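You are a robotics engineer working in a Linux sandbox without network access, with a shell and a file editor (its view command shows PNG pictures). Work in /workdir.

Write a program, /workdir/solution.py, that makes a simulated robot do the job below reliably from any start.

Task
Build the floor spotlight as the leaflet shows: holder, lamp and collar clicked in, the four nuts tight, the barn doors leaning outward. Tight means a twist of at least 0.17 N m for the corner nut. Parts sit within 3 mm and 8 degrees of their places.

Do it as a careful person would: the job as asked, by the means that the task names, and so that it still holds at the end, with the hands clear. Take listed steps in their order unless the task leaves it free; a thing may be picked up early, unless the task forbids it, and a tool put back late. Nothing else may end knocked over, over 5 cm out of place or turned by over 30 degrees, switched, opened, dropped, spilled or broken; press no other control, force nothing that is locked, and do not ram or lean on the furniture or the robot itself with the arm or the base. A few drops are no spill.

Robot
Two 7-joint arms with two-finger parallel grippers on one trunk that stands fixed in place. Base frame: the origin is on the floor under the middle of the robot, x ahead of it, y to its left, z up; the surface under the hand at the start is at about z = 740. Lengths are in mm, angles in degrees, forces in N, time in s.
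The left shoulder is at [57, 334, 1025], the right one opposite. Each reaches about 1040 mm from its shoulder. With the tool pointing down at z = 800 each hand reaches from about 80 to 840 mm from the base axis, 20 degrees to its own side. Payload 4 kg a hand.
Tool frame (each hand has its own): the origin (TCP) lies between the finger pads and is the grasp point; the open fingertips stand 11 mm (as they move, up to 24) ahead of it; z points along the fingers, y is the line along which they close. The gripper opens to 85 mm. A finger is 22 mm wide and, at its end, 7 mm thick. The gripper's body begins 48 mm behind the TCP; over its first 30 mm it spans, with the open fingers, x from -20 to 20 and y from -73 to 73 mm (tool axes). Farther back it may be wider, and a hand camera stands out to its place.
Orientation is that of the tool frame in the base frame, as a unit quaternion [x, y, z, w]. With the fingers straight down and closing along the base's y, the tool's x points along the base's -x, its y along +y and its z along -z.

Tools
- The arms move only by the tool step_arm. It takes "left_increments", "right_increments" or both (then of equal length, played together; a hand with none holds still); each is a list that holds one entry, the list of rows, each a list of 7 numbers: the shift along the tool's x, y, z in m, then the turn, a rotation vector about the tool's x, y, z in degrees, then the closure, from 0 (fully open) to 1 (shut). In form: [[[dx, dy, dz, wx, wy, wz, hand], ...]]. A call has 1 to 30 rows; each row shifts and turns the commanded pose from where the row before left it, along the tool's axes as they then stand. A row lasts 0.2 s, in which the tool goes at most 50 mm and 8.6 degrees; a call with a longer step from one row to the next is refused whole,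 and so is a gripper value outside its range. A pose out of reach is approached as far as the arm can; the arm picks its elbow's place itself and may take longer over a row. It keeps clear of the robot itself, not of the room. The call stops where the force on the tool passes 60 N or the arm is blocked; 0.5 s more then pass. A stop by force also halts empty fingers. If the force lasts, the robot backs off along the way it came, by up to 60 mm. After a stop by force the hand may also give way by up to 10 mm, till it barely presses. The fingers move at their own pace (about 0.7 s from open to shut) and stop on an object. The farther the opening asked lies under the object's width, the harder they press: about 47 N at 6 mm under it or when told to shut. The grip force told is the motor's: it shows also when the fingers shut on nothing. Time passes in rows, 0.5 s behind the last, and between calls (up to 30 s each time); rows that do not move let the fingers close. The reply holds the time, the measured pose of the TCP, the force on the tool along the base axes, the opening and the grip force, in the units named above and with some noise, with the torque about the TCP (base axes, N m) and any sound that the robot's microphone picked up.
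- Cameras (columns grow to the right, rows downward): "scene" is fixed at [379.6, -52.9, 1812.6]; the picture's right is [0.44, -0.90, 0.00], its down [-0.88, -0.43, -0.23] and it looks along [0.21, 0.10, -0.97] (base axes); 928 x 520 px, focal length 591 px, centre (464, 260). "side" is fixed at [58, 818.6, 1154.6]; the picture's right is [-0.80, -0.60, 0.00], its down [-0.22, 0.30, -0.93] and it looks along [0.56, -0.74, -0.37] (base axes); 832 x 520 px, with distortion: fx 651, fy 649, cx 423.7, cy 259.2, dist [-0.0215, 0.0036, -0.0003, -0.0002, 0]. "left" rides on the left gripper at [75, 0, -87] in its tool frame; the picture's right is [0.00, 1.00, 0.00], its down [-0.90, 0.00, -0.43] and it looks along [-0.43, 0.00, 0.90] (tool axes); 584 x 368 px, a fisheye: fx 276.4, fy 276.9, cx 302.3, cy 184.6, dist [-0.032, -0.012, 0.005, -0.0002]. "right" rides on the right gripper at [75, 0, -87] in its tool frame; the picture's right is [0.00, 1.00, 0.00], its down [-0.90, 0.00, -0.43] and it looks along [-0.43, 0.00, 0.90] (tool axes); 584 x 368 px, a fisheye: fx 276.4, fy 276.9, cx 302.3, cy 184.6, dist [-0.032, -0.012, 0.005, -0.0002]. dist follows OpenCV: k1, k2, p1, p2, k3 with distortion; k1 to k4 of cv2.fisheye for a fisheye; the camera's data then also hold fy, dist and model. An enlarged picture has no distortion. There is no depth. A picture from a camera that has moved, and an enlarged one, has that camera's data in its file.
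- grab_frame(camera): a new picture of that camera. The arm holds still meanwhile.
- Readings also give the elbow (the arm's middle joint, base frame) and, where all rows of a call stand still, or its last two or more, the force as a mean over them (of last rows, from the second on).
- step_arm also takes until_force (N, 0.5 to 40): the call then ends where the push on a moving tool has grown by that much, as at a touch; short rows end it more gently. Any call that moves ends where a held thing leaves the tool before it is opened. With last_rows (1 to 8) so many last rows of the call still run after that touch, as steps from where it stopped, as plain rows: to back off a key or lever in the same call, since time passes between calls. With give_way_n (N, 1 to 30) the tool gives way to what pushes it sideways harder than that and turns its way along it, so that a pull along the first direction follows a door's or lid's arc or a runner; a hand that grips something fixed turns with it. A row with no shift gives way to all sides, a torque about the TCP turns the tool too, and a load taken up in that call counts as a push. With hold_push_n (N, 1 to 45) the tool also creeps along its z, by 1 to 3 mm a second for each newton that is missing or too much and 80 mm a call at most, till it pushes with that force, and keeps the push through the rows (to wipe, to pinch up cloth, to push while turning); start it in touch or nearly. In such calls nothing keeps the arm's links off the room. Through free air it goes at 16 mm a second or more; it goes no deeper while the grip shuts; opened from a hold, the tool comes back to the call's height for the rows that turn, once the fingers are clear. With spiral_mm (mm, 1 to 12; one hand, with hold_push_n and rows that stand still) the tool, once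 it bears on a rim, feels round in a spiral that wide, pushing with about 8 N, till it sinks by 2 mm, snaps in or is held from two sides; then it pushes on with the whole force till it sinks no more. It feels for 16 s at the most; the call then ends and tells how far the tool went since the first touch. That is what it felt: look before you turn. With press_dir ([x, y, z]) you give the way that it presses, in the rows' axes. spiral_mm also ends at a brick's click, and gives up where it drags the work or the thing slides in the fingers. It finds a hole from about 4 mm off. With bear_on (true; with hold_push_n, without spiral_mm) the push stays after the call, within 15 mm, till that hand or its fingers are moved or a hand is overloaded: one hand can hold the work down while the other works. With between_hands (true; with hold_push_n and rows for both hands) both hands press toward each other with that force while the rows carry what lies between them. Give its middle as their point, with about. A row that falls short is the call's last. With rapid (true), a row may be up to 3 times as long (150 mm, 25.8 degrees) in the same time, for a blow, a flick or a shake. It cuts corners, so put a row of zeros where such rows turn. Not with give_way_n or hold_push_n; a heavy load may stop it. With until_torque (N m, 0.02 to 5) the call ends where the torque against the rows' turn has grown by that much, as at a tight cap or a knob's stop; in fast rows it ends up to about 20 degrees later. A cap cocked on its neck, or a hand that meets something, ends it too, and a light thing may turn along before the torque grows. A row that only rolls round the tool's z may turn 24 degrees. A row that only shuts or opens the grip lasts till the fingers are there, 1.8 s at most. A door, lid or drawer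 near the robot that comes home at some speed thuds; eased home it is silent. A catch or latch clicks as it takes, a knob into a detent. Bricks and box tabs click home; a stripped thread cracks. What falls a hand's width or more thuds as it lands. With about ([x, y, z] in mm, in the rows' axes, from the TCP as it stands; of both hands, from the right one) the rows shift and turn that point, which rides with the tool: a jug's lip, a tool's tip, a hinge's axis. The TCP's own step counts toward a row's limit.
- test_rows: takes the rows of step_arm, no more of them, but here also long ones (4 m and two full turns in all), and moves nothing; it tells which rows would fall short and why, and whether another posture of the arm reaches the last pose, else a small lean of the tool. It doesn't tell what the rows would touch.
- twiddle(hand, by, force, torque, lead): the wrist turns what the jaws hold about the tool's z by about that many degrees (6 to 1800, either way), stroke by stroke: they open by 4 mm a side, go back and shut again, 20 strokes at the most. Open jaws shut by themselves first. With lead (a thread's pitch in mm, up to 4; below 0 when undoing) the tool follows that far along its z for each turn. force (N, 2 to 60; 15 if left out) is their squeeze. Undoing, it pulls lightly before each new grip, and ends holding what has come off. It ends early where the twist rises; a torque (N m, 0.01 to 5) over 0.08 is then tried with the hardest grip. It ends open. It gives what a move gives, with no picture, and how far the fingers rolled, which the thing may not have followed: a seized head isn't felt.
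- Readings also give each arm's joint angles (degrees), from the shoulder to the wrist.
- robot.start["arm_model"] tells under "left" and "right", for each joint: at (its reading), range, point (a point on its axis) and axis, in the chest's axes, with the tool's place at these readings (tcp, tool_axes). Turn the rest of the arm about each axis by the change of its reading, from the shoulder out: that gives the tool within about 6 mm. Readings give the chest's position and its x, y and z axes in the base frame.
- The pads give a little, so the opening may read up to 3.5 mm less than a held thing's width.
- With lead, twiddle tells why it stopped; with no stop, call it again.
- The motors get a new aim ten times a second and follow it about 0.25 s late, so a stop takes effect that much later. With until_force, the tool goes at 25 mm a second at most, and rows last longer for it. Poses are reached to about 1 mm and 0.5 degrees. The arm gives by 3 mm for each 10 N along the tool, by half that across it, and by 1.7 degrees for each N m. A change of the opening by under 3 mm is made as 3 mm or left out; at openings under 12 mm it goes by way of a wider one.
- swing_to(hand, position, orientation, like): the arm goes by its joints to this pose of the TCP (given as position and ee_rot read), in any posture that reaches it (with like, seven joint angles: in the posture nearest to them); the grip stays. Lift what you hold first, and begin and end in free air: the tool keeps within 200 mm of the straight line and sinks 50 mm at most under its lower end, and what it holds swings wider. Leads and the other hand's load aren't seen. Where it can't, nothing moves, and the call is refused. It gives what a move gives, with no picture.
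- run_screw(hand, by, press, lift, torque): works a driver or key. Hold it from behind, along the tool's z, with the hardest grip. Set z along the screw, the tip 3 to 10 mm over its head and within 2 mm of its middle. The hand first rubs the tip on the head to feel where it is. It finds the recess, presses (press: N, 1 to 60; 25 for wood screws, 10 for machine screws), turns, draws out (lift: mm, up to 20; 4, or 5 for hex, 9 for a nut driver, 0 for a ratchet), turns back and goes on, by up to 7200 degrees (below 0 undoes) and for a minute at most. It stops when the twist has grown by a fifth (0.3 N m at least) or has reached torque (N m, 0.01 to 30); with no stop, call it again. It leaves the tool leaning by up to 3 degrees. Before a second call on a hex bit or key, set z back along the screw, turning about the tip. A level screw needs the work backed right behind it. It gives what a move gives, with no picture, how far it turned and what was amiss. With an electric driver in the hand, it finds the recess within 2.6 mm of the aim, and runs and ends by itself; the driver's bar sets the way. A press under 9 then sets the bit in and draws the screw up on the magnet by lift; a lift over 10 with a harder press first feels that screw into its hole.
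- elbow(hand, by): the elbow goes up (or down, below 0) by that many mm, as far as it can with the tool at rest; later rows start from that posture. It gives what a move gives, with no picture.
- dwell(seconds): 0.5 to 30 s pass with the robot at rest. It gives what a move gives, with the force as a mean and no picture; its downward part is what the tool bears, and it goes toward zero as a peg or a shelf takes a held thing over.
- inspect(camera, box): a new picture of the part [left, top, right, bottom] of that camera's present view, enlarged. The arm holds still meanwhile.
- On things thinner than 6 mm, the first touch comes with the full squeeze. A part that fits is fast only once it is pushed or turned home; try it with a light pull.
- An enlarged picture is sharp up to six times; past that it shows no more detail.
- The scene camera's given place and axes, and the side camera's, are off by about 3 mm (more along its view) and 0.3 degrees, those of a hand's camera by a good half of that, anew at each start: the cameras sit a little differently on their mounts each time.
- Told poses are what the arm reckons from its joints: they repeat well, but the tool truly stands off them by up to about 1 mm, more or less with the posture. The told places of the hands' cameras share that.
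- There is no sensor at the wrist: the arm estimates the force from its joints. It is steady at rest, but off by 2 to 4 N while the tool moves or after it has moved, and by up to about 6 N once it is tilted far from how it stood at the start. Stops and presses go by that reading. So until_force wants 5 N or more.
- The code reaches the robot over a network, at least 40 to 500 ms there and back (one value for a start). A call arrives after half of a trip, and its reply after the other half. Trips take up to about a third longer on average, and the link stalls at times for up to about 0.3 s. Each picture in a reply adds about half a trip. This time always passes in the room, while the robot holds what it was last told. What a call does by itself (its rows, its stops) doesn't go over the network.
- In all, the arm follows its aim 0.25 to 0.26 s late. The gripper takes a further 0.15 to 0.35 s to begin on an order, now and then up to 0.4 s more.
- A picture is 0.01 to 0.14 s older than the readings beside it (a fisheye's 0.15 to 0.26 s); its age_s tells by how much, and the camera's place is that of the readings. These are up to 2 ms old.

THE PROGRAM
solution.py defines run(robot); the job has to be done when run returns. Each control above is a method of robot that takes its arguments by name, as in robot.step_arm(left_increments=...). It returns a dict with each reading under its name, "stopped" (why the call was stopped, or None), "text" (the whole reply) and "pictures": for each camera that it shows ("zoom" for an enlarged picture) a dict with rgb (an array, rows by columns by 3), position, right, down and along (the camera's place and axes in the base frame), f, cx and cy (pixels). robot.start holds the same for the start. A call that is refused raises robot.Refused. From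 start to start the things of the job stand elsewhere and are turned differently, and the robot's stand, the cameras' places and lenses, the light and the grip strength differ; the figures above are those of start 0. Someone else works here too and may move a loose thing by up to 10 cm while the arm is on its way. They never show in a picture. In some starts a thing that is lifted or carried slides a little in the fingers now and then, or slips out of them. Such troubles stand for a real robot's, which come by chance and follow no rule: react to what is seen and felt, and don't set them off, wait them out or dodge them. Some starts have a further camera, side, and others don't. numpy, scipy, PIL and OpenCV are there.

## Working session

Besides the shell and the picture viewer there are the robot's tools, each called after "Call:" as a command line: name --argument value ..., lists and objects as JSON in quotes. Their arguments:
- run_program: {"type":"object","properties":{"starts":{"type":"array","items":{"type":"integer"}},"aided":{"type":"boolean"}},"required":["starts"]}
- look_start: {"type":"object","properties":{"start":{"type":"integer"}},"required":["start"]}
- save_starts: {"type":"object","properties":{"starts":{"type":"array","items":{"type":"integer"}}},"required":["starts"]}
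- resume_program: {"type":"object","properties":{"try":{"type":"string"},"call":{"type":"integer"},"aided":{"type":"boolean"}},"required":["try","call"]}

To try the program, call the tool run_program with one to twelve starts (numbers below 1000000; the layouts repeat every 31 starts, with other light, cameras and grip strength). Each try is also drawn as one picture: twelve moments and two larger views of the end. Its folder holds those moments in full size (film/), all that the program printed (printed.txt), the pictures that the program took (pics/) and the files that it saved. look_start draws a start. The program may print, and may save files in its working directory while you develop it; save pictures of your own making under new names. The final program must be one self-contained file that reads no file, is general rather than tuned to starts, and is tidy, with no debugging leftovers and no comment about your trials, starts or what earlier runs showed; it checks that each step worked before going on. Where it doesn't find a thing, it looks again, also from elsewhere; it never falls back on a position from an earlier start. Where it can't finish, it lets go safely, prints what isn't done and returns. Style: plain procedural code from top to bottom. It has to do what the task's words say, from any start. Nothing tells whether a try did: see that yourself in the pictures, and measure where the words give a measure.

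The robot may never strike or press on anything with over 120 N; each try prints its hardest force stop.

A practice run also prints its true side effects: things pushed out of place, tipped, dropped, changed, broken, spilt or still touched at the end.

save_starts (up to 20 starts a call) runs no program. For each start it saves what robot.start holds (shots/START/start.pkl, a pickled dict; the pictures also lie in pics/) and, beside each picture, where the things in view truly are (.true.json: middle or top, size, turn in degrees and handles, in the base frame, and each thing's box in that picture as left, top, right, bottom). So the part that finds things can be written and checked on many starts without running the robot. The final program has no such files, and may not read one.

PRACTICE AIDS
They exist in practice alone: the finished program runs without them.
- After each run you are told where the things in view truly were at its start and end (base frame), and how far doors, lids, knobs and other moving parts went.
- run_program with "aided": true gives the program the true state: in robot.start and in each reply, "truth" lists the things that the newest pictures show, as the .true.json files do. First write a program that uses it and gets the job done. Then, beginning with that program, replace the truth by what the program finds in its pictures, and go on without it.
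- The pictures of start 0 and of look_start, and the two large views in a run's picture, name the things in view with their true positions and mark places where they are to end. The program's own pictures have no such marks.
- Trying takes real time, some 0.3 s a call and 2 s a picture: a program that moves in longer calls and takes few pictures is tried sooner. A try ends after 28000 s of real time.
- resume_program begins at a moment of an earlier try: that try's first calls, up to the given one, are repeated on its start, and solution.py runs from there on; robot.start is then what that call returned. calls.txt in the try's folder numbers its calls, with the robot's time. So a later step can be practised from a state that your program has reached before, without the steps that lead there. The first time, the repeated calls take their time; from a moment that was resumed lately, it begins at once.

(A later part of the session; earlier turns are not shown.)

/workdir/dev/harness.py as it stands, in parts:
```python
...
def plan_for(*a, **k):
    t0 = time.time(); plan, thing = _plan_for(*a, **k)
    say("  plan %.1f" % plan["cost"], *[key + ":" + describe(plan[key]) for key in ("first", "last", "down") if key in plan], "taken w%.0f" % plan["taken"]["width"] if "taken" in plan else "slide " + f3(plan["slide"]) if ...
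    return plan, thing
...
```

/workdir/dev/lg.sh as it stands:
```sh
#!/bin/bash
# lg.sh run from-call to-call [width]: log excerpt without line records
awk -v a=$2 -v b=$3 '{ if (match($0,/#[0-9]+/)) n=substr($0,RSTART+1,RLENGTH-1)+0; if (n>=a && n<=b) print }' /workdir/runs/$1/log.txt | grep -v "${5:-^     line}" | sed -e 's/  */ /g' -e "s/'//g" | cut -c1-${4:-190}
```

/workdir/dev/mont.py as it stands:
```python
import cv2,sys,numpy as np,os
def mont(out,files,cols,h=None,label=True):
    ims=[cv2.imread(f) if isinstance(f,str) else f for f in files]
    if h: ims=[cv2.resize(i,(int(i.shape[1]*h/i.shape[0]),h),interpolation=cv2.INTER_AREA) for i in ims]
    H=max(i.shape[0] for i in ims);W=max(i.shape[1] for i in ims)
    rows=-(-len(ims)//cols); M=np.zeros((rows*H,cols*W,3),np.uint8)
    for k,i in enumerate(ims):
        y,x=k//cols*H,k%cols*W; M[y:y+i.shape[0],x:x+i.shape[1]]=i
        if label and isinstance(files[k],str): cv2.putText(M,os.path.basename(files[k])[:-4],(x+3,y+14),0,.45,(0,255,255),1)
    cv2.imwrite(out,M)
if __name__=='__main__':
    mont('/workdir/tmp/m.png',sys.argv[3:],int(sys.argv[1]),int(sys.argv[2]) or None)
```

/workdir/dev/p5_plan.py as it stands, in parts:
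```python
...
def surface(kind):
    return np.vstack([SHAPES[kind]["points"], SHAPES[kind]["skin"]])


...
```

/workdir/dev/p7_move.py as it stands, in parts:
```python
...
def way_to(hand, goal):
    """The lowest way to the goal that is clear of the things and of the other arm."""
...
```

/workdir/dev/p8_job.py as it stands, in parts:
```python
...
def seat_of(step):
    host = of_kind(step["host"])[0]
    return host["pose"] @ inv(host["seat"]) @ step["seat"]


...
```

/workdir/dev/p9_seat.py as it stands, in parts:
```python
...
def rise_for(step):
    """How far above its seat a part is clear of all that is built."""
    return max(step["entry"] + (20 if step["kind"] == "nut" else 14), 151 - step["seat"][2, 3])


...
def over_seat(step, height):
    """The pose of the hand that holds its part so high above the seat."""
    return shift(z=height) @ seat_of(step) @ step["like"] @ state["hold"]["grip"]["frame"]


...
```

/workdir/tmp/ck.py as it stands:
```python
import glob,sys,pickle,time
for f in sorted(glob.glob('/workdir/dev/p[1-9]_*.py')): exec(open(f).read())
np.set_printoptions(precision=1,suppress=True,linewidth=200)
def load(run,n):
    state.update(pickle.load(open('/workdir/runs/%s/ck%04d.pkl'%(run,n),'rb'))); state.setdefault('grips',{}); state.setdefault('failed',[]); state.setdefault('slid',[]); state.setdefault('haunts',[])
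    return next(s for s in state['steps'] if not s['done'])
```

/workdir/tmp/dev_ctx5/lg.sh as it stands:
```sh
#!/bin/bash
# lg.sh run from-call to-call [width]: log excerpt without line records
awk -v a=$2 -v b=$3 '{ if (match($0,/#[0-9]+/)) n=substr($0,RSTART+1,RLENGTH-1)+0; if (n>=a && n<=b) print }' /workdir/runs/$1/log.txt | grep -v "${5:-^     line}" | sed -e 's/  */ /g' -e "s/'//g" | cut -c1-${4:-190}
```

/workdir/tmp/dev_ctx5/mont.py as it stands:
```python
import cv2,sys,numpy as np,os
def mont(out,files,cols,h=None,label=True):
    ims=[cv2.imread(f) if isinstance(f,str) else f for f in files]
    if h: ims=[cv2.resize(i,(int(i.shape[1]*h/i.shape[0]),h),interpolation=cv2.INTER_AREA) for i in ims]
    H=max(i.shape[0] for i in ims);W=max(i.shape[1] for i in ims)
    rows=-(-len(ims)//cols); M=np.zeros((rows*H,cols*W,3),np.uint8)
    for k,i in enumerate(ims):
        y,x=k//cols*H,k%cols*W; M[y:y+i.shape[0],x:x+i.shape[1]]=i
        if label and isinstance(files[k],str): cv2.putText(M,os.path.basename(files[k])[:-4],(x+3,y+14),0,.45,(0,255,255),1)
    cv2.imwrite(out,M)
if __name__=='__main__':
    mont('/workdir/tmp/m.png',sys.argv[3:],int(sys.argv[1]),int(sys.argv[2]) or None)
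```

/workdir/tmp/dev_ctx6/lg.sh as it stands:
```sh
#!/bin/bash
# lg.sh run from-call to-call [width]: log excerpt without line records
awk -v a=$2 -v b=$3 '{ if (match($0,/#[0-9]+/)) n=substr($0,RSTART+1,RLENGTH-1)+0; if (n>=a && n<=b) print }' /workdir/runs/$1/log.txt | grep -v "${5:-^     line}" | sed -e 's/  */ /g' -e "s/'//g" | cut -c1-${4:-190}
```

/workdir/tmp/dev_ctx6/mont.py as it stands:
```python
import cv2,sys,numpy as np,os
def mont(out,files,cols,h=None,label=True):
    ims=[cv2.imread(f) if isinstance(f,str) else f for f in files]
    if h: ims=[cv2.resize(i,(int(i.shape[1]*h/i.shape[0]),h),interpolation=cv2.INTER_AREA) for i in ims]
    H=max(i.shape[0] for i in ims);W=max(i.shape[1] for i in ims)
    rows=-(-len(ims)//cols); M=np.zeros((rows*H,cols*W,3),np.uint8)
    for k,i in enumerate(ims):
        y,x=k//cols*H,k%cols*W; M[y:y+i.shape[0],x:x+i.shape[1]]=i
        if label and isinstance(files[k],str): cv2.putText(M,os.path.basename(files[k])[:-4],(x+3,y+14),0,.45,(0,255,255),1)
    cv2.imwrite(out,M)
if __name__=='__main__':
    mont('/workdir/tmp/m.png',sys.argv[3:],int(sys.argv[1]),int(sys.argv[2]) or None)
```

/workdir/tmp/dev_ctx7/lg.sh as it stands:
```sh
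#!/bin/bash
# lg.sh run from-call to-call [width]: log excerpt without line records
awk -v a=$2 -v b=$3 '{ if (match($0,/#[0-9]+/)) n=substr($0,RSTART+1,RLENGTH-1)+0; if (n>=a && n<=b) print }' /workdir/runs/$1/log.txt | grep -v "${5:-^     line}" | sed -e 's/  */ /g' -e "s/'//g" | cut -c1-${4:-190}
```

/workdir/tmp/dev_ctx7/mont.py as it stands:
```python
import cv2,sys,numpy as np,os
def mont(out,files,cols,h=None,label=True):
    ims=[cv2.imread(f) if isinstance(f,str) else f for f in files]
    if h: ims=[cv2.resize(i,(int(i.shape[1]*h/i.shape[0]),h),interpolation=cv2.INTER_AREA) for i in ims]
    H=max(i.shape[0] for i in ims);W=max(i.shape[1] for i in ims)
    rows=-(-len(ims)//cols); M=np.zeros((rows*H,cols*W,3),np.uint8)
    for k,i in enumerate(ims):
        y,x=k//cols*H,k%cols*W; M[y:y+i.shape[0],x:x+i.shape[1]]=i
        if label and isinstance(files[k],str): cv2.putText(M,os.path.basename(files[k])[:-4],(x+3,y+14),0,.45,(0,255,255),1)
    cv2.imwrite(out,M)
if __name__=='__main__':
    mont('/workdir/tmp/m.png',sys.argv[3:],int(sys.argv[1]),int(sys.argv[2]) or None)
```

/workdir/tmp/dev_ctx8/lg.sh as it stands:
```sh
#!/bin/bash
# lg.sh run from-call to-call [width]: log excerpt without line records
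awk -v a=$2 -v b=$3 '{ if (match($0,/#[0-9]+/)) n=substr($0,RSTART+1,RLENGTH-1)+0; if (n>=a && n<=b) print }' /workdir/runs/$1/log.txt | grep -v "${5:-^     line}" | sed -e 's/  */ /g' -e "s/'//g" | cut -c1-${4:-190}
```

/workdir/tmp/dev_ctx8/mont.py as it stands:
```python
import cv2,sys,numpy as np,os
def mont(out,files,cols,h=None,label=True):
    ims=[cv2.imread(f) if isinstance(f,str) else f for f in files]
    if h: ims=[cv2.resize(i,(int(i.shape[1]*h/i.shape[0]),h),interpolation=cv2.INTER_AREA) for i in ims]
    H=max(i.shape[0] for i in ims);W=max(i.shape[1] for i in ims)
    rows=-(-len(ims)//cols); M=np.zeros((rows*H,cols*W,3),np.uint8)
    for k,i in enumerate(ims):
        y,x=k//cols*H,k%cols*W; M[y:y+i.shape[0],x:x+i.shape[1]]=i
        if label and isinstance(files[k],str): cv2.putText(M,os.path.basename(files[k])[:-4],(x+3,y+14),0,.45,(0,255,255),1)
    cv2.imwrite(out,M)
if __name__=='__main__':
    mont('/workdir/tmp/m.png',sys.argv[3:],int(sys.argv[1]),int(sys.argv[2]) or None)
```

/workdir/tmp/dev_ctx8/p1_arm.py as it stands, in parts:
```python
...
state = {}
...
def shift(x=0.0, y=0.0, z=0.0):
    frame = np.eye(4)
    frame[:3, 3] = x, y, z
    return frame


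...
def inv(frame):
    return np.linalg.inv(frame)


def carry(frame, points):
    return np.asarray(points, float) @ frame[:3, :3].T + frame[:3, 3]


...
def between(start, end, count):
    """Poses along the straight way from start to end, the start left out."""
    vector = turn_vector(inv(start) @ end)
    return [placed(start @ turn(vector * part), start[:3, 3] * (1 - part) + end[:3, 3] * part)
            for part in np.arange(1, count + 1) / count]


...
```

```bash
cd /workdir; export OMP_NUM_THREADS=1 OPENBLAS_NUM_THREADS=1; cat tmp/st1.py; dev/lg.sh 035_start72 392 417 190 "^     line\|travel\|STEP\|elbow" | head -20; dev/lg.sh 035_start65 272 312 150 "^     line\|travel\|STEP\|elbow\|  > \|chassis" | cut -c1-130| head -14;  dev/lg.sh 035_start65 430 470 150 "^     line\|travel\|STEP\|elbow\|chassis" | cut -c1-130| head -24
```

```text
import glob,sys
for f in sorted(glob.glob('/workdir/dev/p[1-9]_*.py'))+['/workdir/dev/dbg.py']: exec(open(f).read())
_rating=rating; best=[]
def rating(kind,pose,score,view,paint):
    r=_rating(kind,pose,score,view,paint); best.append((r,score,kind)); return r
_fm=find_missing
def find_missing(*a):
    best.clear(); t0=time.time(); _fm(*a); print('    ',a[-2:],[(k,'%.2f %.2f'%max(b for b in best if b[2]==k)[:2]) for k in {b[2] for b in best}],'%.1fs'%(time.time()-t0))
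ims=[]
for d in sorted(glob.glob('runs/024_start*')):
    if sys.argv[1:] and d[14:] not in sys.argv[1:]: continue
    out,things,table=pickle.load(open(d+'/study.pkl','rb'))
    for kind,point,half,pics,truth in out:
        state.update(table=table,refuted=[],things=[t for t in things if not (t['kind']==kind and half==100 and norm(centre_of(t)[:2]-point[:2])<5 or d[14:]=='8' and t['kind']=='lamp')])
        n=len(state['things']); pictures=[as_picture(p[0],p[1]) for p in pics]; views=[]
        print(d,kind,point.round(),missing())
        for picture,p in zip(pictures,pics):
            view=plan_view([picture],point[:2]-half,point[:2]+half,1.0)
            faces=[face for corners in hand_boxes(85,85)[:4] for face in box(*corners.T.ravel())]
            view['image'][silhouette(shape_of(round_about(faces,2),50),p[2],view)]=0; views.append(view)
        read_close_up(pictures,views)
        for t in state['things'][n:]:
            c=centre_of(t); x=min(truth,key=lambda x:norm(np.subtract(x.get('centre',(0,0,0)),c)))
            print('  ->',t['kind'],c.round(1),'tilt %.0f'%angle_between(t['pose'][:3,2],Z),'true',x['name'],x['centre'],x.get('tilt'))
        for picture in pictures:
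            im=np.ascontiguousarray(picture['image'][...,::-1].astype(np.uint8))
            for t in state['things'][n:]:
                sh=SHAPES[t['kind']]
                for u in project(picture,carry(t['pose'],sh['points'][visible_edges(sh,t['pose'],picture)])): cv2.circle(im,(int(u[0]),int(u[1])),1,(0,0,255),-1)
            ims.append(cv2.resize(im,(300,300),interpolation=cv2.INTER_AREA))
while len(ims)%6: ims.append(ims[0]*0)
cv2.imwrite('tmp/m.png',np.vstack([np.hstack(ims[i:i+6]) for i in range(0,len(ims),6)]))
 > refine #392 t640 real777
 locate plain panel 0.47 at [612.0 322.5 785.5] moved [-3.0 -0.1 0.0] [-0.0 0.2 0.4] o0394_095.jpg 0.2s
 truth off [3.0 0.5 0.5] tilt 0 mine 0 yaw -87.0 mine 93
 plan -1.3 first:left lean0 w3 gap25 gc0.7 last:left lean0 w3 gap16 gc0.7 0.7s
 > pick_up #394 t641 real779
 locate plain panel 0.65 at [615.2 322.6 785.5] moved [3.2 0.2 -0.0] [0.0 -0.6 -0.3] o0399_096.jpg 0.1s
 truth off [-0.2 0.4 0.5] tilt 0 mine 0 yaw -87.0 mine -87
 #401 t650 step_arm {until_force: 8} [615.4 319.7 830.8] F [1.0 -1.0 1.9] w 13.1 stops so far: 1, the hardest at 60 N
 shut left 2.9 F [0.7 -0.8 1.7]
 #403 t653 step_arm {} [615.5 320.3 865.7] F [-0.3 -1.2 -0.8] w 0.0 stops so far: 1, the hardest at 60 N | stopped in row 5 (left hand): the held thing left the tool; the commanded pose is n
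 !! pick_up the plain panel has slipped
 > recover #403 t653 real789
 shut left 0.0 F [0.0 -1.4 -0.2]
 !! recover the plain panel is not where it was
 > recover #405 t656 real792
 > study #406 t659 real794
 plan 2.6 first:left lean45 w3 gap22 gc0.7 last:left lean0 w3 gap16 gc0.7 0.4s
 locate louvred panel 0.54 at [370.5 544.8 785.5] moved [-0.4 -0.2 0.0] [-0.2 0.4 0.3] o0274_062.jpg 0.1s
 truth off [0.5 -0.8 0.5] tilt 0 mine 0 yaw -59.0 mine 121
 locate plain panel 0.60 at [407.1 566.4 785.5] moved [0.6 0.4 0.0] [-0.1 0.1 -0.0] o0274_063.jpg 0.2s
 truth off [-0.1 -1.4 0.5] tilt 0 mine 0 yaw -59.0 mine 121
 locate leaf 0.82 at [430.8 479.9 744.4] moved [1.0 0.7 0.0] [0.1 0.0 -0.0] o0274_064.jpg 0.1s
 truth off [0.2 -0.9 -0.4] tilt 114 mine 114 yaw 26.0 mine 26
 locate leaf 0.82 at [286.9 570.0 744.9] moved [1.0 0.4 0.4] [0.0 -0.0 -0.2] o0274_065.jpg 0.1s
 truth off [0.1 0.0 -0.9] tilt 114 mine 114 yaw -42.0 mine -42
 plan -1.2 first:left lean0 w3 gap17 gc0.7 last:left lean0 w3 gap16 gc0.7 0.8s
 locate louvred panel 0.45 at [370.7 545.0 785.5] moved [0.2 0.1 -0.0] [-0.0 0.0 -0.2] o0279_066.jpg 0.1s
 truth off [0.3 -1.0 0.5] tilt 0 mine 0 yaw -59.0 mine 121
 #281 t401 step_arm {until_force: 8} [369.6 547.5 832.0] F [0.6 1.2 1.2] w 12.7 
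 shut left 2.8 F [0.9 1.4 1.1]
 plan 0.0 last:left lean0 w3 gap17 gc0.7 0.0s
 > refine #430 t657 real853
 locate louvred panel 0.30 at [370.8 545.0 785.5] moved [0.1 0.0 -0.0] [-0.0 0.0 0.0] o0432_093.jpg 0.1s
 truth off [36.2 21.0 0.5] tilt 0 mine 0 yaw -59.0 mine 121
 !! refine the louvred panel is not where it was
 > recover #432 t658 real855
 > study #433 t661 real857
 > make_sure #442 t670 real868
 > study #442 t670 real868
 plan 16.4 first:left lean18 w79 gap4 gc1.8 taken w3 2.4s
 > refine #454 t689 real884
 locate louvred panel 0.87 at [482.2 529.2 765.8] moved [-0.0 -0.1 1.5] [0.6 -0.3 0.2] o0456_094.jpg 0.2s
 truth off [-0.2 -0.2 0.2] tilt 72 mine 108 yaw -59.0 mine -59
 plan 13.3 first:left lean18 w79 gap4 gc1.8 taken w3 1.8s
 > pick_up #456 t690 real887
 locate louvred panel 0.86 at [482.4 529.4 765.3] moved [0.3 0.2 -0.5] [-0.3 0.1 -0.3] o0461_095.jpg 0.1s
 truth off [-0.4 -0.4 0.7] tilt 72 mine 108 yaw -59.0 mine 121
 #463 t698 step_arm {until_force: 8} [481.1 522.2 777.9] F [1.5 0.5 0.2] w 85.2 
 shut left 79.0 F [1.5 0.2 2.4]
 locate louvred panel 0.85 at [482.8 528.8 804.1] moved [0.2 -0.6 -1.0] [-1.1 -0.3 -0.5] o0467_096.jpg 0.1s
 truth off [-0.8 0.2 0.9] tilt 72 mine 108 yaw -59.0 mine 121
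 plan 11.6 first:left lean180 w79 gap0 gc1.8 taken w3 1.4s
 > pass_over #467 t702 real901
 locate louvred panel 0.85 at [639.8 138.9 900.6] moved [-0.1 -0.6 -0.0] [-0.7 0.4 -0.3] o0471_097.jpg 0.1s
 truth off [0.2 2.1 0.4] tilt 46 mine 133 yaw -138.0 mine 41
```

```bash
cd /workdir; dev/lg.sh 035_start65 283 312 250 "^     line\|STEP\|elbow\|  > \|chassis" | cut -c1-170| head -14;  dev/lg.sh 035_start65 373 394 250 "^     line\|STEP\|elbow\|  > \|chassis\|travel" | cut -c1-200| head -12; grep -n -B7 -m1 "60 N" runs/035_start72/log.txt | cut -c1-220
```

```text
 plan 0.0 last:left lean0 w3 gap17 gc0.7 0.0s
 travel left [556.3 389.2 976.6] ways 1 lack 0 err [-0.4 -0.0 0.2] [0.1 -0.1 0.3] q [-16 30 -15 81 8 70 50] 6s
 travel right [514.3 242.7 1002.3] ways 1 lack 0 err [0.1 -0.8 -0.3] [0.1 -0.0 -0.1] q [ 20 43 -30 95 68 -20 -33] 13s
 travel right [554.2 224.1 960.0] ways 5 lack 0 err [0.1 0.2 -0.2] [-0.3 -0.1 -0.0] q [ 11 61 -28 82 -90 47 99] 11s
 locate louvred panel 0.32 at [552.8 391.3 924.0] moved [-1.6 -0.2 -6.0] [13.9 13.7 -2.3] o0301_071.jpg 0.3s
 truth off [-9.8 12.7 5.0] tilt 24 mine 20 yaw 130.0 mine -52
 #303 t444 step_arm {until_force: 8} [555.3 387.7 943.8] F [0.3 1.2 1.1] w 2.8 
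 #305 t448 step_arm {until_force: 6} [556.1 387.7 934.5] F [1.2 0.0 0.4] w 2.8 stopped in row 10 (left hand): the force on the tool changed by as much as was asked; the c
 #306 t449 step_arm {until_force: 9} [556.5 386.8 933.5] F [0.6 0.3 0.3] w 2.8 stopped in row 3 (left hand): the force on the tool changed by as much as was asked; the co
 #307 t450 step_arm {until_force: 9} [555.9 387.7 933.8] F [0.6 -0.6 1.2] w 2.8 stopped in row 3 (left hand): the force on the tool changed by as much as was asked; the c
 !! put_home the louvred panel will not go in
 plan 0.0 last:left lean0 w3 gap17 gc0.7 0.0s
 travel right [197.0 -706.0 960.0] ways 1 lack 0 err [0.3 1.1 -0.6] [0.2 0.0 -0.5] q [-36 21 46 103 -17 63 17] 8s
 #376 t569 step_arm {} [363.5 544.9 870.5] F [2.0 1.7 1.0] w 0.0 stopped in row 1 (left hand): the held thing left the tool; the commanded pose is now the measured one
 #377 t571 step_arm {until_force: 6} [370.1 547.1 828.8] F [1.1 1.5 2.5] w 0.0 
 !! put_home the louvred panel will not go in
 plan 1.8 first:left lean0 w3 gap17 gc0.7 last:left lean0 w3 gap16 gc0.7 1.2s
 locate louvred panel 0.57 at [445.9 588.3 785.5] moved [2.7 1.6 -0.0] [0.2 -0.3 0.1] o0385_082.jpg 0.1s
 truth off [-1.9 -1.3 0.5] tilt 2 mine 0 yaw -59.0 mine 120
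 plan -1.2 first:left lean0 w3 gap17 gc0.7 last:left lean0 w3 gap16 gc0.7 0.7s
 locate louvred panel 0.36 at [445.8 588.3 785.5] moved [-0.0 -0.0 -0.0] [0.0 -0.0 -0.1] o0390_083.jpg 0.1s
 truth off [-1.8 -1.3 0.5] tilt 2 mine 0 yaw -59.0 mine -60
 #392 t589 step_arm {until_force: 8} [446.8 585.3 831.5] F [0.5 -1.0 -1.2] w 13.3 
 shut left 2.8 F [-0.9 -2.1 -1.0]
 plan 0.0 last:left lean0 w3 gap16 gc0.7 0.0s
69-     line left err [1.0 -0.2 7.8] [-0.0 0.1 -0.0]
70-   #78 t123 step_arm {'hold_push_n': 12.0} [610.4 157.1 824.8] F [0.8 -1.0 10.2] w 0.0 
71-   #79 t125 step_arm {'hold_push_n': 12.0} [610.4 157.1 824.8] F [-0.2 0.4 12.3] w 0.0 
72-   #80 t127 step_arm {'hold_push_n': 18.0} [610.2 157.1 824.8] F [-1.1 0.3 18.2] w 0.0 
73-   #81 t129 step_arm {'hold_push_n': 18.0} [610.2 157.1 824.8] F [-1.0 0.3 18.1] w 0.0 
74-   #82 t131 step_arm {'hold_push_n': 24.0} [609.9 157.1 824.2] F [-2.0 1.0 23.4] w 0.0 
75-   #83 t133 step_arm {'hold_push_n': 24.0} [609.9 157.1 824.2] F [-2.2 1.0 24.0] w 0.0 
76:   #84 t134 step_arm {'hold_push_n': 30.0} [610.0 157.1 821.9] F [-0.2 -0.7 2.5] w 0.0 heard: snap | stops so far: 1, the hardest at 60 N | stopped in row 2 (left hand): the force on the tool passed its limit at 60 N 
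```

```bash
cd /workdir; export OMP_NUM_THREADS=1 OPENBLAS_NUM_THREADS=1; python3 - <<'E'
exec(open('tmp/ck.py').read())
for run,n in (('035_start65',283),('035_start78',447)):
    step=load(run,n); plan,t=plan_for(step); way=plan['last']; step["like"]=inv(shift(z=step["proud"]) @ seat_of(step)) @ way["pose"]
    h=state['hold']['hand']; goal=over_seat(step,rise_for(step)); path=[state['aim'][h]]+way_to(h,goal)
    fine=[p for a,b in zip(path,path[1:]) for p in between(a,b,8)]
    for o in state['things']:
        if o is t: continue
        tr=cKDTree(carry(o['pose'],surface(o['kind']))); d=[tr.query(carry(p@inv(state['hold']['grip']['frame']),surface(t['kind'])))[0].min() for p in fine]
        if min(d)<25: print(run,o['kind'],round(min(d),1),np.argmin(d)/8,len(path))
E
grep -h "locate.*panel" -A1 runs/03[05]_start*/log.txt | grep -B1 "truth" | grep -A1 " 9[23][0-9]\.[0-9]\] moved" | grep truth | awk '{print $7}' | sort -n | uniq -c | tr '\n' ' '
python3 dev/mont.py 1 330 runs/035_start65/o0301_071.jpg runs/035_start78/o0466_089.jpg
```

```text
035_start65 chassis 0.3 20.125 27
035_start65 panel rack 16.1 0.0 27
035_start65 plain panel 0.3 6.75 27
035_start65 louvred panel 1.2 9.25 27
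035_start65 studs 0.2 19.625 27
035_start78 chassis 0.2 19.875 28
035_start78 studs 0.2 19.875 28
     60 0      10 1       2 2       2 4       1 5       1 6       1 10       2 13       1 24       2 25       3 26       1 27       1 28       1 29       1 31       1 38       1 45       3 51       1 87       1 179       1 180 
```

View /workdir/tmp/m.png

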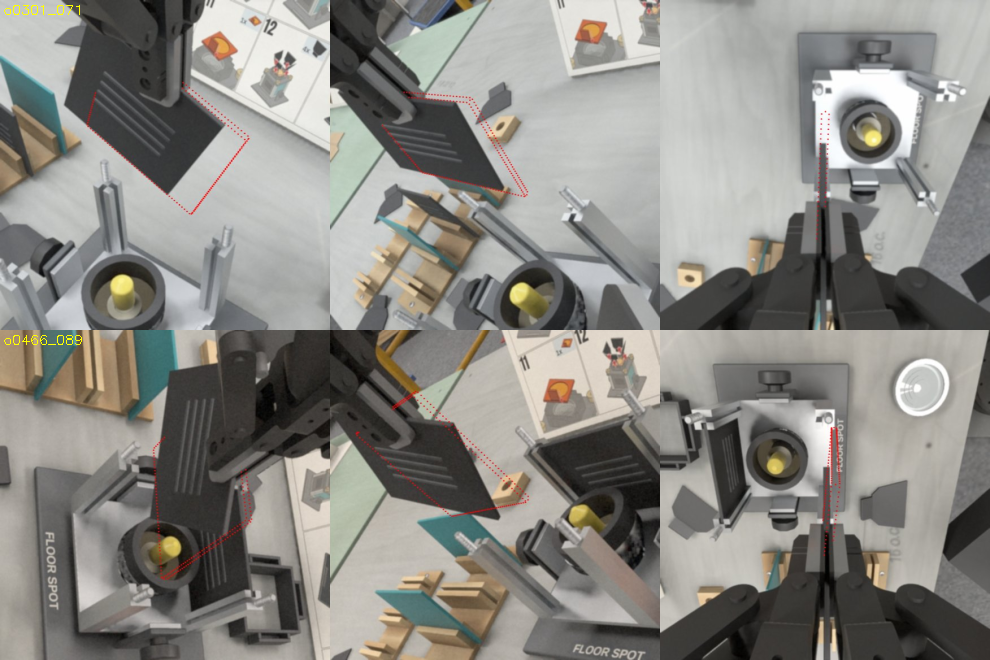

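```bash
cd /workdir && wc -l dev/p*.py && cat dev/p1_arm.py dev/p2_mesh.py
```

```text
   222 dev/p1_arm.py
   188 dev/p2_mesh.py
   157 dev/p3_parts.py
   314 dev/p4_find.py
   396 dev/p5_plan.py
   126 dev/p6_see.py
   169 dev/p7_move.py
   293 dev/p8_job.py
   401 dev/p9_seat.py
  2266 total
import cv2
import numpy as np
from scipy import ndimage
from scipy.spatial import cKDTree
from scipy.spatial.transform import Rotation

TABLE = 740.0
HANDS = ("left", "right")
SIDE = {"left": 1, "right": -1}
UPPER_ARM, FOREARM, WRIST_TO_TCP = 420.8, 314.4, 309.5
X, Y, Z = np.eye(3)
CROSS = {"Y": np.cross(np.eye(3), Y), "Z": np.cross(np.eye(3), Z)}

state = {}


# ---------------------------------------------------------------- frames (4 x 4, mm and degrees)

def shift(x=0.0, y=0.0, z=0.0):
    frame = np.eye(4)
    frame[:3, 3] = x, y, z
    return frame


def turn(vector):
    frame = np.eye(4)
    frame[:3, :3] = cv2.Rodrigues(np.radians(np.asarray(vector, float)))[0]
    return frame


def turn_x(angle):
    return turn(X * angle)


def turn_y(angle):
    return turn(Y * angle)


def turn_z(angle):
    return turn(Z * angle)


def inv(frame):
    return np.linalg.inv(frame)


def carry(frame, points):
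    return np.asarray(points, float) @ frame[:3, :3].T + frame[:3, 3]


def norm(vector):
    return np.linalg.norm(vector, axis=-1)


def unit(vector):
    return vector / np.maximum(norm(vector), 1e-9)[..., None]


def turn_vector(frame):
    return Rotation.from_matrix(frame[:3, :3]).as_rotvec(degrees=True)


def angle_between(a, b):
    return float(np.degrees(np.arctan2(norm(np.cross(a, b)), np.dot(a, b))))


def turn_onto(a, b):
    """The shortest turn that takes direction a to direction b."""
    return turn(unit(np.cross(a, b)) * angle_between(a, b))


def placed(frame, position):
    frame = frame.copy()
    frame[:3, 3] = position
    return frame


def heading(vector):
    return float(np.degrees(np.arctan2(vector[1], vector[0])))


def wrap(angle):
    return (angle + 180) % 360 - 180


DOWN = turn_y(180)


# ---------------------------------------------------------------- the arms

def call(control, **arguments):
    reply = getattr(state["robot"], control)(**arguments)
    state["readings"].update(reply)
    heard = " ".join(row for row in reply["text"].split("\n") if row.startswith("heard"))
    state["clicks"] += heard.count("snap") - heard.count("pop")
    return reply


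def reading(hand, name):
    return np.array(state["readings"][hand + "_" + name], float)


def tool(hand):
    frame = shift(*reading(hand, "position"))
    frame[:3, :3] = Rotation.from_quat(reading(hand, "ee_rot")).as_matrix()
    return frame


def joints_for(hand, poses):
    """Swing and lift of the shoulder, bend of the elbow, and roll, pitch and spin of the wrist,
    with the elbow straight up. A wrist out of reach gives a bend of 0. The pitch is below 0 only where the roll would be too great."""
    wrist = poses[..., :3, 3] - WRIST_TO_TCP * poses[..., :3, 2] - state["shoulder"][hand]
    length = norm(wrist)
    swing = np.arctan2(wrist[..., 1], wrist[..., 0])
    bend = np.arccos(np.clip((length ** 2 - UPPER_ARM ** 2 - FOREARM ** 2) / (2 * UPPER_ARM * FOREARM), -1, 1))
    lift = np.arccos(wrist[..., 2] / length) - np.arctan2(FOREARM * np.sin(bend), UPPER_ARM + FOREARM * np.cos(bend))
    local = np.swapaxes(links("ZY", swing, lift + bend), -1, -2) @ poses[..., :3, :3]
    roll = np.arctan2(local[..., 1, 2], local[..., 0, 2])
    roll = roll - np.pi * np.sign(roll) * (np.abs(roll) > np.radians(125))
    pitch = np.arctan2(local[..., 0, 2] * np.cos(roll) + local[..., 1, 2] * np.sin(roll), local[..., 2, 2])
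    rest = np.swapaxes(links("ZY", roll, pitch), -1, -2) @ local
    return np.degrees(np.stack([swing, lift, bend, roll, pitch, np.arctan2(-rest[..., 1, 0], -rest[..., 0, 0])], -1))


def links(axes, *angles):
    """The rotation of a chain of joints about the named axes."""
    rotation = np.eye(3)
    for axis, angle in zip(axes, angles):
        cross, angle = CROSS[axis], np.asarray(angle)[..., None, None]
        rotation = rotation @ (np.eye(3) + np.sin(angle) * cross + (1 - np.cos(angle)) * (cross @ cross))
    return rotation


def pose_for(hand, joints):
    swing, lift, bend, roll, pitch, spin = np.radians(joints)
    upper, fore, pose = links("ZY", swing, lift), links("ZY", swing, lift + bend), np.eye(4)
    pose[:3, :3] = fore @ links("ZYZ", roll, pitch, spin + np.pi)
    return placed(pose, state["shoulder"][hand] + UPPER_ARM * upper[:, 2] + FOREARM * fore[:, 2] + WRIST_TO_TCP * pose[:3, 2])


def strain(hand, poses):
    """How awkward the poses are for the arm: 0 when easy, infinite when out of reach."""
    swing, lift, bend, roll, pitch, spin = np.moveaxis(joints_for(hand, poses), -1, 0)
    margins = np.stack([(swing * SIDE[hand] + 70) / 20, (lift - 3) / 15, (bend - 12) / 20, (138 - bend) / 22, (150 - np.abs(roll)) / 60,
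                        np.maximum(pitch / 25, 0.01), (113 - np.abs(pitch)) / 15, (166 - np.abs(spin)) / 75])
    return np.where((margins > 0).all(0), (np.clip(1 - margins, 0, None) ** 2).sum(0) + np.maximum(np.abs(spin) - 135, 0) / 10, np.inf)


def between(start, end, count):
    """Poses along the straight way from start to end, the start left out."""
    vector = turn_vector(inv(start) @ end)
    return [placed(start @ turn(vector * part), start[:3, 3] * (1 - part) + end[:3, 3] * part)
            for part in np.arange(1, count + 1) / count]


def rows_between(start, end, stride=46.0):
    return max(norm(end[:3, 3] - start[:3, 3]) / stride, norm(turn_vector(inv(start) @ end)) / 8)


def straight(start, end, stride=46.0):
    return between(start, end, int(rows_between(start, end, stride)) + 1)


def rows_for(hand, path):
    steps = [inv(before) @ after for before, after in zip(path, path[1:])]
    return {hand + "_increments": [[np.r_[step[:3, 3] / 1000, turn_vector(step), state["closure"][hand]].tolist() for step in steps]]}


def can_follow(hand, poses):
    """Whether the arm gets through the poses from the posture that it has."""
    return "every row is in reach" in call("test_rows", **rows_for(hand, [state["aim"][hand], *poses[::-1 - len(poses) // 30][::-1]]))["text"]


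def follow(hand, poses, **options):
    """Plays the poses as rows, and keeps the pose that the arm aims at in step with its readings. Returns the last reply."""
    for first in range(0, len(poses), 26):
        path = [state["aim"][hand], *straight(state["aim"][hand], poses[first]), *poses[first + 1:first + 26]]
        reply = call("step_arm", **rows_for(hand, path), **options)
        miss, ended = norm(path[-1][:3, 3] - tool(hand)[:3, 3]), reply["stopped"] or "hold_push_n" in options
        state["aim"][hand] = tool(hand) if ended or miss > 1.8 else between(path[-1], tool(hand), 2)[0]
        if ended or miss > 15:
            break
    return reply


def line(hand, pose, stride=46.0, **options):
    return follow(hand, straight(state["aim"][hand], pose, stride), **options)


def set_grip(hand, width):
    state["closure"][hand] = float(np.clip(1 - width / 85, 0, 1))
    follow(hand, [state["aim"][hand]])
    return float(reading(hand, "grip_width"))


def swing(hand, pose):
    like = np.insert(joints_for(hand, pose), 2, 0) * [-SIDE[hand], 1, 1, 1, SIDE[hand], 1, SIDE[hand]]
    reply = call("swing_to", hand=hand, position=pose[:3, 3].tolist(), like=like.tolist(),
                 orientation=Rotation.from_matrix(pose[:3, :3]).as_quat().tolist())
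    state["aim"][hand] = tool(hand) if reply["stopped"] else pose


def elbow_for(hand, pose):
    return state["shoulder"][hand] + UPPER_ARM * links("ZY", *np.radians(joints_for(hand, pose)[:2]))[:, 2]


def raise_elbow(hand):
    """Brings the elbow back up, where the plans take it to be."""
    if reading(hand, "elbow")[2] < elbow_for(hand, tool(hand))[2] - 12:
        call("elbow", hand=hand, by=200)
        state["aim"][hand] = tool(hand)


def arc(hand, start, end):
    """Poses from start to end along which the joints turn evenly, the wrist unwinding from how it now stands."""
    first, last = joints_for(hand, start), joints_for(hand, end)
    actual = reading(hand, "joint angles")[4:] * (SIDE[hand], 1, SIDE[hand])
    first[3:] = actual + min((wrap(wrist - actual) for wrist in (first[3:], first[3:] * (1, -1, 1) + (180, 0, 180))), key=norm)
    fine = [pose_for(hand, joints) for joints in np.linspace(first, last, 25)]
    lengths = np.cumsum([0] + [rows_between(a, b) for a, b in zip(fine, fine[1:])])
    parts = np.interp(np.linspace(0, lengths[-1], int(lengths[-1]) + 2), lengths, np.linspace(0, 1, 25))
    return [pose_for(hand, first + (last - first) * part) for part in parts[1:-1]] + [end]


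# ---------------------------------------------------------------- solids and their edges

def loft(rings, ends=True):
    """Faces of a solid whose cross-sections are the rings (anticlockwise, from the bottom up)."""
    faces = [np.array([low[index - 1], low[index], high[index], high[index - 1]])
             for low, high in zip(rings, rings[1:]) for index in range(len(low))]
    return faces + ([rings[0][::-1], rings[-1]] if ends else [])


def prism(outline, bottom, top):
    return loft([np.array([(x, y, z) for x, y in outline], float) for z in (bottom, top)])


def box(x0, x1, y0, y1, z0, z1):
    return prism([(x0, y0), (x1, y0), (x1, y1), (x0, y1)], z0, z1)


def lathe(profile, sides=32):
    """A turned solid from (radius, height) pairs; a profile that ends where it began gives a tube."""
    angles = (np.arange(sides) + 0.5) * 2 * np.pi / sides
    circle = np.c_[np.cos(angles), np.sin(angles), np.zeros(sides)] / (np.cos(np.pi / 4) if sides == 4 else 1)
    return loft([circle * radius + Z * height for radius, height in profile], profile[0] != profile[-1])


def moved(frame, faces):
    return [carry(frame, face) for face in faces]


def round_about(faces, count=4):
    return [face for index in range(count) for face in moved(turn_z(360 * index / count), faces)]


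def shape_of(faces, spacing=2.0):
    """Points along the edges of the faces, with the normals that meet there, and the faces as triangles."""
    normals = [unit(np.cross(face, np.roll(face, -1, 0)).sum(0)) for face in faces]
    open_edges, points = {}, []
    for face, normal in zip(faces, normals):
        for a, b in zip(face, np.roll(face, -1, 0)):
            key_a, key_b = tuple(a.round(3)), tuple(b.round(3))
            other = open_edges.pop((key_b, key_a), None)
            if other is None:
                open_edges[key_a, key_b] = normal
            elif other @ normal < 0.9999:
                count = int(norm(b - a) / spacing + 0.47) or 1
                points += [(a + (b - a) * (index + 0.5) / count, unit(b - a), normal, other) for index in range(count)]
    points = np.array(points)
    triangles, facing = map(np.array, zip(*[((face[0], face[index], face[index + 1]), normal)
                                            for face, normal in zip(faces, normals) for index in range(1, len(face) - 1)]))
    areas = np.clip((np.cross(triangles[:, 1] - triangles[:, 0], triangles[:, 2] - triangles[:, 0]) * facing).sum(1), 0, None) / 2
    chance = np.random.default_rng(0)
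    picked = chance.choice(len(areas), int(np.clip(areas.sum() / 16, 300, 2500)), p=areas / areas.sum())
    skin = (triangles[picked] * chance.dirichlet((1, 1, 1), len(picked))[..., None]).sum(1)
    return {"points": points[:, 0], "tangents": points[:, 1], "normals": points[:, 2:], "triangles": triangles,
            "sharp": (points[:, 2] * points[:, 3]).sum(1) < 0.85, "facing": facing, "skin": skin}


def middle_of(shape):
    return (shape["points"].min(0) + shape["points"].max(0)) / 2


def radius_of(shape):
    return norm(shape["points"] - middle_of(shape)).max()


def hidden(eye, points, shape):
    """Which points (in the shape's frame) the shape hides from the eye."""
    corners = (shape["triangles"] - eye).astype(np.float32)
    corners = corners[(corners[:, 0] * shape["facing"]).sum(1) < 0]
    if not len(corners) or not len(points):
        return np.zeros(len(points), bool)
    rays = (points - eye).astype(np.float32)
    planes = [np.cross(corners[:, index], corners[:, (index + 1) % 3]) for index in range(3)]
    sides = [rays @ plane.T for plane in planes]
    volume = (planes[0] * corners[:, 2]).sum(1)
    inside = (sides[0] <= 0) & (sides[1] <= 0) & (sides[2] <= 0)
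    nearer = (sides[0] + sides[1] + sides[2]) * (1 - 0.4 / norm(rays))[:, None] < volume
    return (inside & nearer).any(1)


def visible_edges(shape, pose, picture, blockers=(), most=900):
    """Indices of the edge points that the picture can show."""
    eye = carry(inv(pose), picture["pose"][:3, 3])
    front = np.einsum("ijk,ik->ij", shape["normals"], eye - shape["points"]) > 0
    chosen = np.flatnonzero(np.where(shape["sharp"], front.any(1), front[:, 0] != front[:, 1]))
    pixels = project(picture, carry(pose, shape["points"][chosen]))
    height, width = picture["image"].shape[:2]
    chosen = chosen[((pixels > 4) & (pixels < (width - 5, height - 5))).all(1)]
    chosen = chosen[::len(chosen) // most + 1]
    lifted = shape["points"] + 0.06 * shape["normals"].sum(1)
    for other, other_pose in ((shape, pose), *blockers):
        into = inv(other_pose)
        chosen = chosen[~hidden(carry(into, picture["pose"][:3, 3]), carry(into @ pose, lifted[chosen]), other)]
    return chosen


# ---------------------------------------------------------------- fitting a shape to pictures

def camera_pose(data):
    frame = shift(*data["position"])
    frame[:3, :3] = Rotation.from_matrix(np.c_[data["right"], data["down"], data["along"]]).as_matrix()
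    return frame


def as_picture(data, correction=np.eye(4)):
    return {"image": cv2.GaussianBlur(data["rgb"].astype(np.float32), (0, 0), 0.9), "f": data["f"],
            "centre": np.array([data["cx"], data["cy"]]) - 0.5, "pose": camera_pose(data) @ correction}


def project(picture, points):
    local = carry(inv(picture["pose"]), points)
    return picture["f"] * local[..., :2] / np.maximum(local[..., 2:], 1.0) + picture["centre"]


def sample(image, pixels):
    flat = pixels.reshape(len(pixels), -1, 2).astype(np.float32)
    values = cv2.remap(image, flat, None, cv2.INTER_LINEAR, borderMode=cv2.BORDER_REPLICATE)
    return values.reshape(*pixels.shape[:-1], -1)


def measure_edges(picture, points, tangents, reach):
    """For each edge point: the offsets (mm) and strengths of the picture's edges beside it,
    and the direction in space along which the offsets count."""
    pixels = project(picture, points)
    along = project(picture, points + tangents * 0.1) - pixels
    rays = points - picture["pose"][:3, 3]
    sideways = unit(np.cross(rays, tangents))
    foreshortened = norm(np.cross(unit(rays), tangents)) < 0.25
    along = unit(along)
    across = along[:, ::-1] * (-1, 1)
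    scale = ((project(picture, points + sideways * 0.1) - pixels) * across).sum(1) * 10
    steps = int(reach * np.median(np.abs(scale))) + 4
    offsets = np.arange(-steps, steps + 1)
    spots = pixels[:, None, None] + offsets[None, :, None, None] * across[:, None, None] \
        + np.array([-2.5, 0, 2.5])[None, None, :, None] * along[:, None, None]
    profile = sample(picture["image"], spots).mean(2)
    slope = norm(profile[:, 2:] - profile[:, :-2])
    before, here, after = slope[:, :-2], slope[:, 1:-1], slope[:, 2:]
    contrast = (here - 1.5) / (profile[:, 2:-2].mean(2) + 25)
    strength = np.where((here > before) & (here >= after), np.clip(contrast, 0, None), 0)
    strength = strength ** 2 / (strength ** 2 + 0.07 ** 2) * ~foreshortened[:, None]
    place = offsets[2:-2] + 0.5 * (after - before) / np.maximum(2 * here - before - after, 1e-6)
    best = np.argsort(-strength, axis=1)[:, :5]
    found = np.take_along_axis(np.clip(place, -steps, steps), best, 1) / np.where(np.abs(scale) < 1e-3, 1, scale)[:, None]
    return found, np.take_along_axis(strength, best, 1), sideways


def nudged(pose, pivot, change):
    """The pose shifted by change[:3] and turned about the pivot by change[3:], in base axes."""
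    return shift(*(pivot + change[:3])) @ turn(change[3:]) @ shift(*-pivot) @ pose


def fit(shape, pose, pictures, play, blockers=(), widths=(1.5, 0.7, 0.3), axes=np.eye(3), prior=None):
    """Moves the pose till the shape's edges lie on the pictures' edges.

    play: how far the pose is expected to lie off the prior, along and about the given axes (mm, degrees).
    Returns the pose and the share of the edges that were found."""
    prior = pose if prior is None else prior
    middle = middle_of(shape)
    basis = np.kron(np.eye(2), axes)
    stiffness = basis @ np.diag(1 / np.square(play)) @ basis.T
    score = 0.0
    for width in widths:
        pivot, parts = carry(pose, middle), []
        for picture in pictures:
            chosen = visible_edges(shape, pose, picture, blockers)
            if len(chosen) > 5:
                points = carry(pose, shape["points"][chosen])
                found, strength, sideways = measure_edges(picture, points, shape["tangents"][chosen] @ pose[:3, :3].T, 3 * width)
                grain = norm(points - picture["pose"][:3, 3]) / picture["f"]
                parts.append((found, strength, np.c_[sideways, np.radians(np.cross(points - pivot, sideways))], grain))
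        if not parts:
            return pose, 0.0
        found, strength, jacobian, grain = (np.concatenate(column) for column in zip(*parts))
        strayed = np.r_[pivot - carry(prior, middle), turn_vector(pose @ inv(prior))]
        change = np.zeros(6)
        for spread in np.geomspace(width, width * 0.45, 6):
            spreads = np.hypot(spread, 0.5 * grain)[:, None]
            misses = found - (jacobian @ change)[:, None]
            likely = strength * np.exp(-0.5 * (misses / spreads) ** 2)
            weights = likely / (likely.sum(1, keepdims=True) + 0.15) / (8 * spreads ** 2)
            normal = jacobian.T @ (jacobian * weights.sum(1, keepdims=True))
            change = np.linalg.solve(normal + stiffness, jacobian.T @ (weights * found).sum(1) - stiffness @ strayed)
        pose = nudged(pose, pivot, change)
        misses = (found - (jacobian @ change)[:, None]) / np.hypot(0.3, 0.8 * grain)[:, None]
        score = float((strength * np.exp(-0.5 * misses ** 2)).max(1).sum() / max(len(found), 25))
    return pose, score
```

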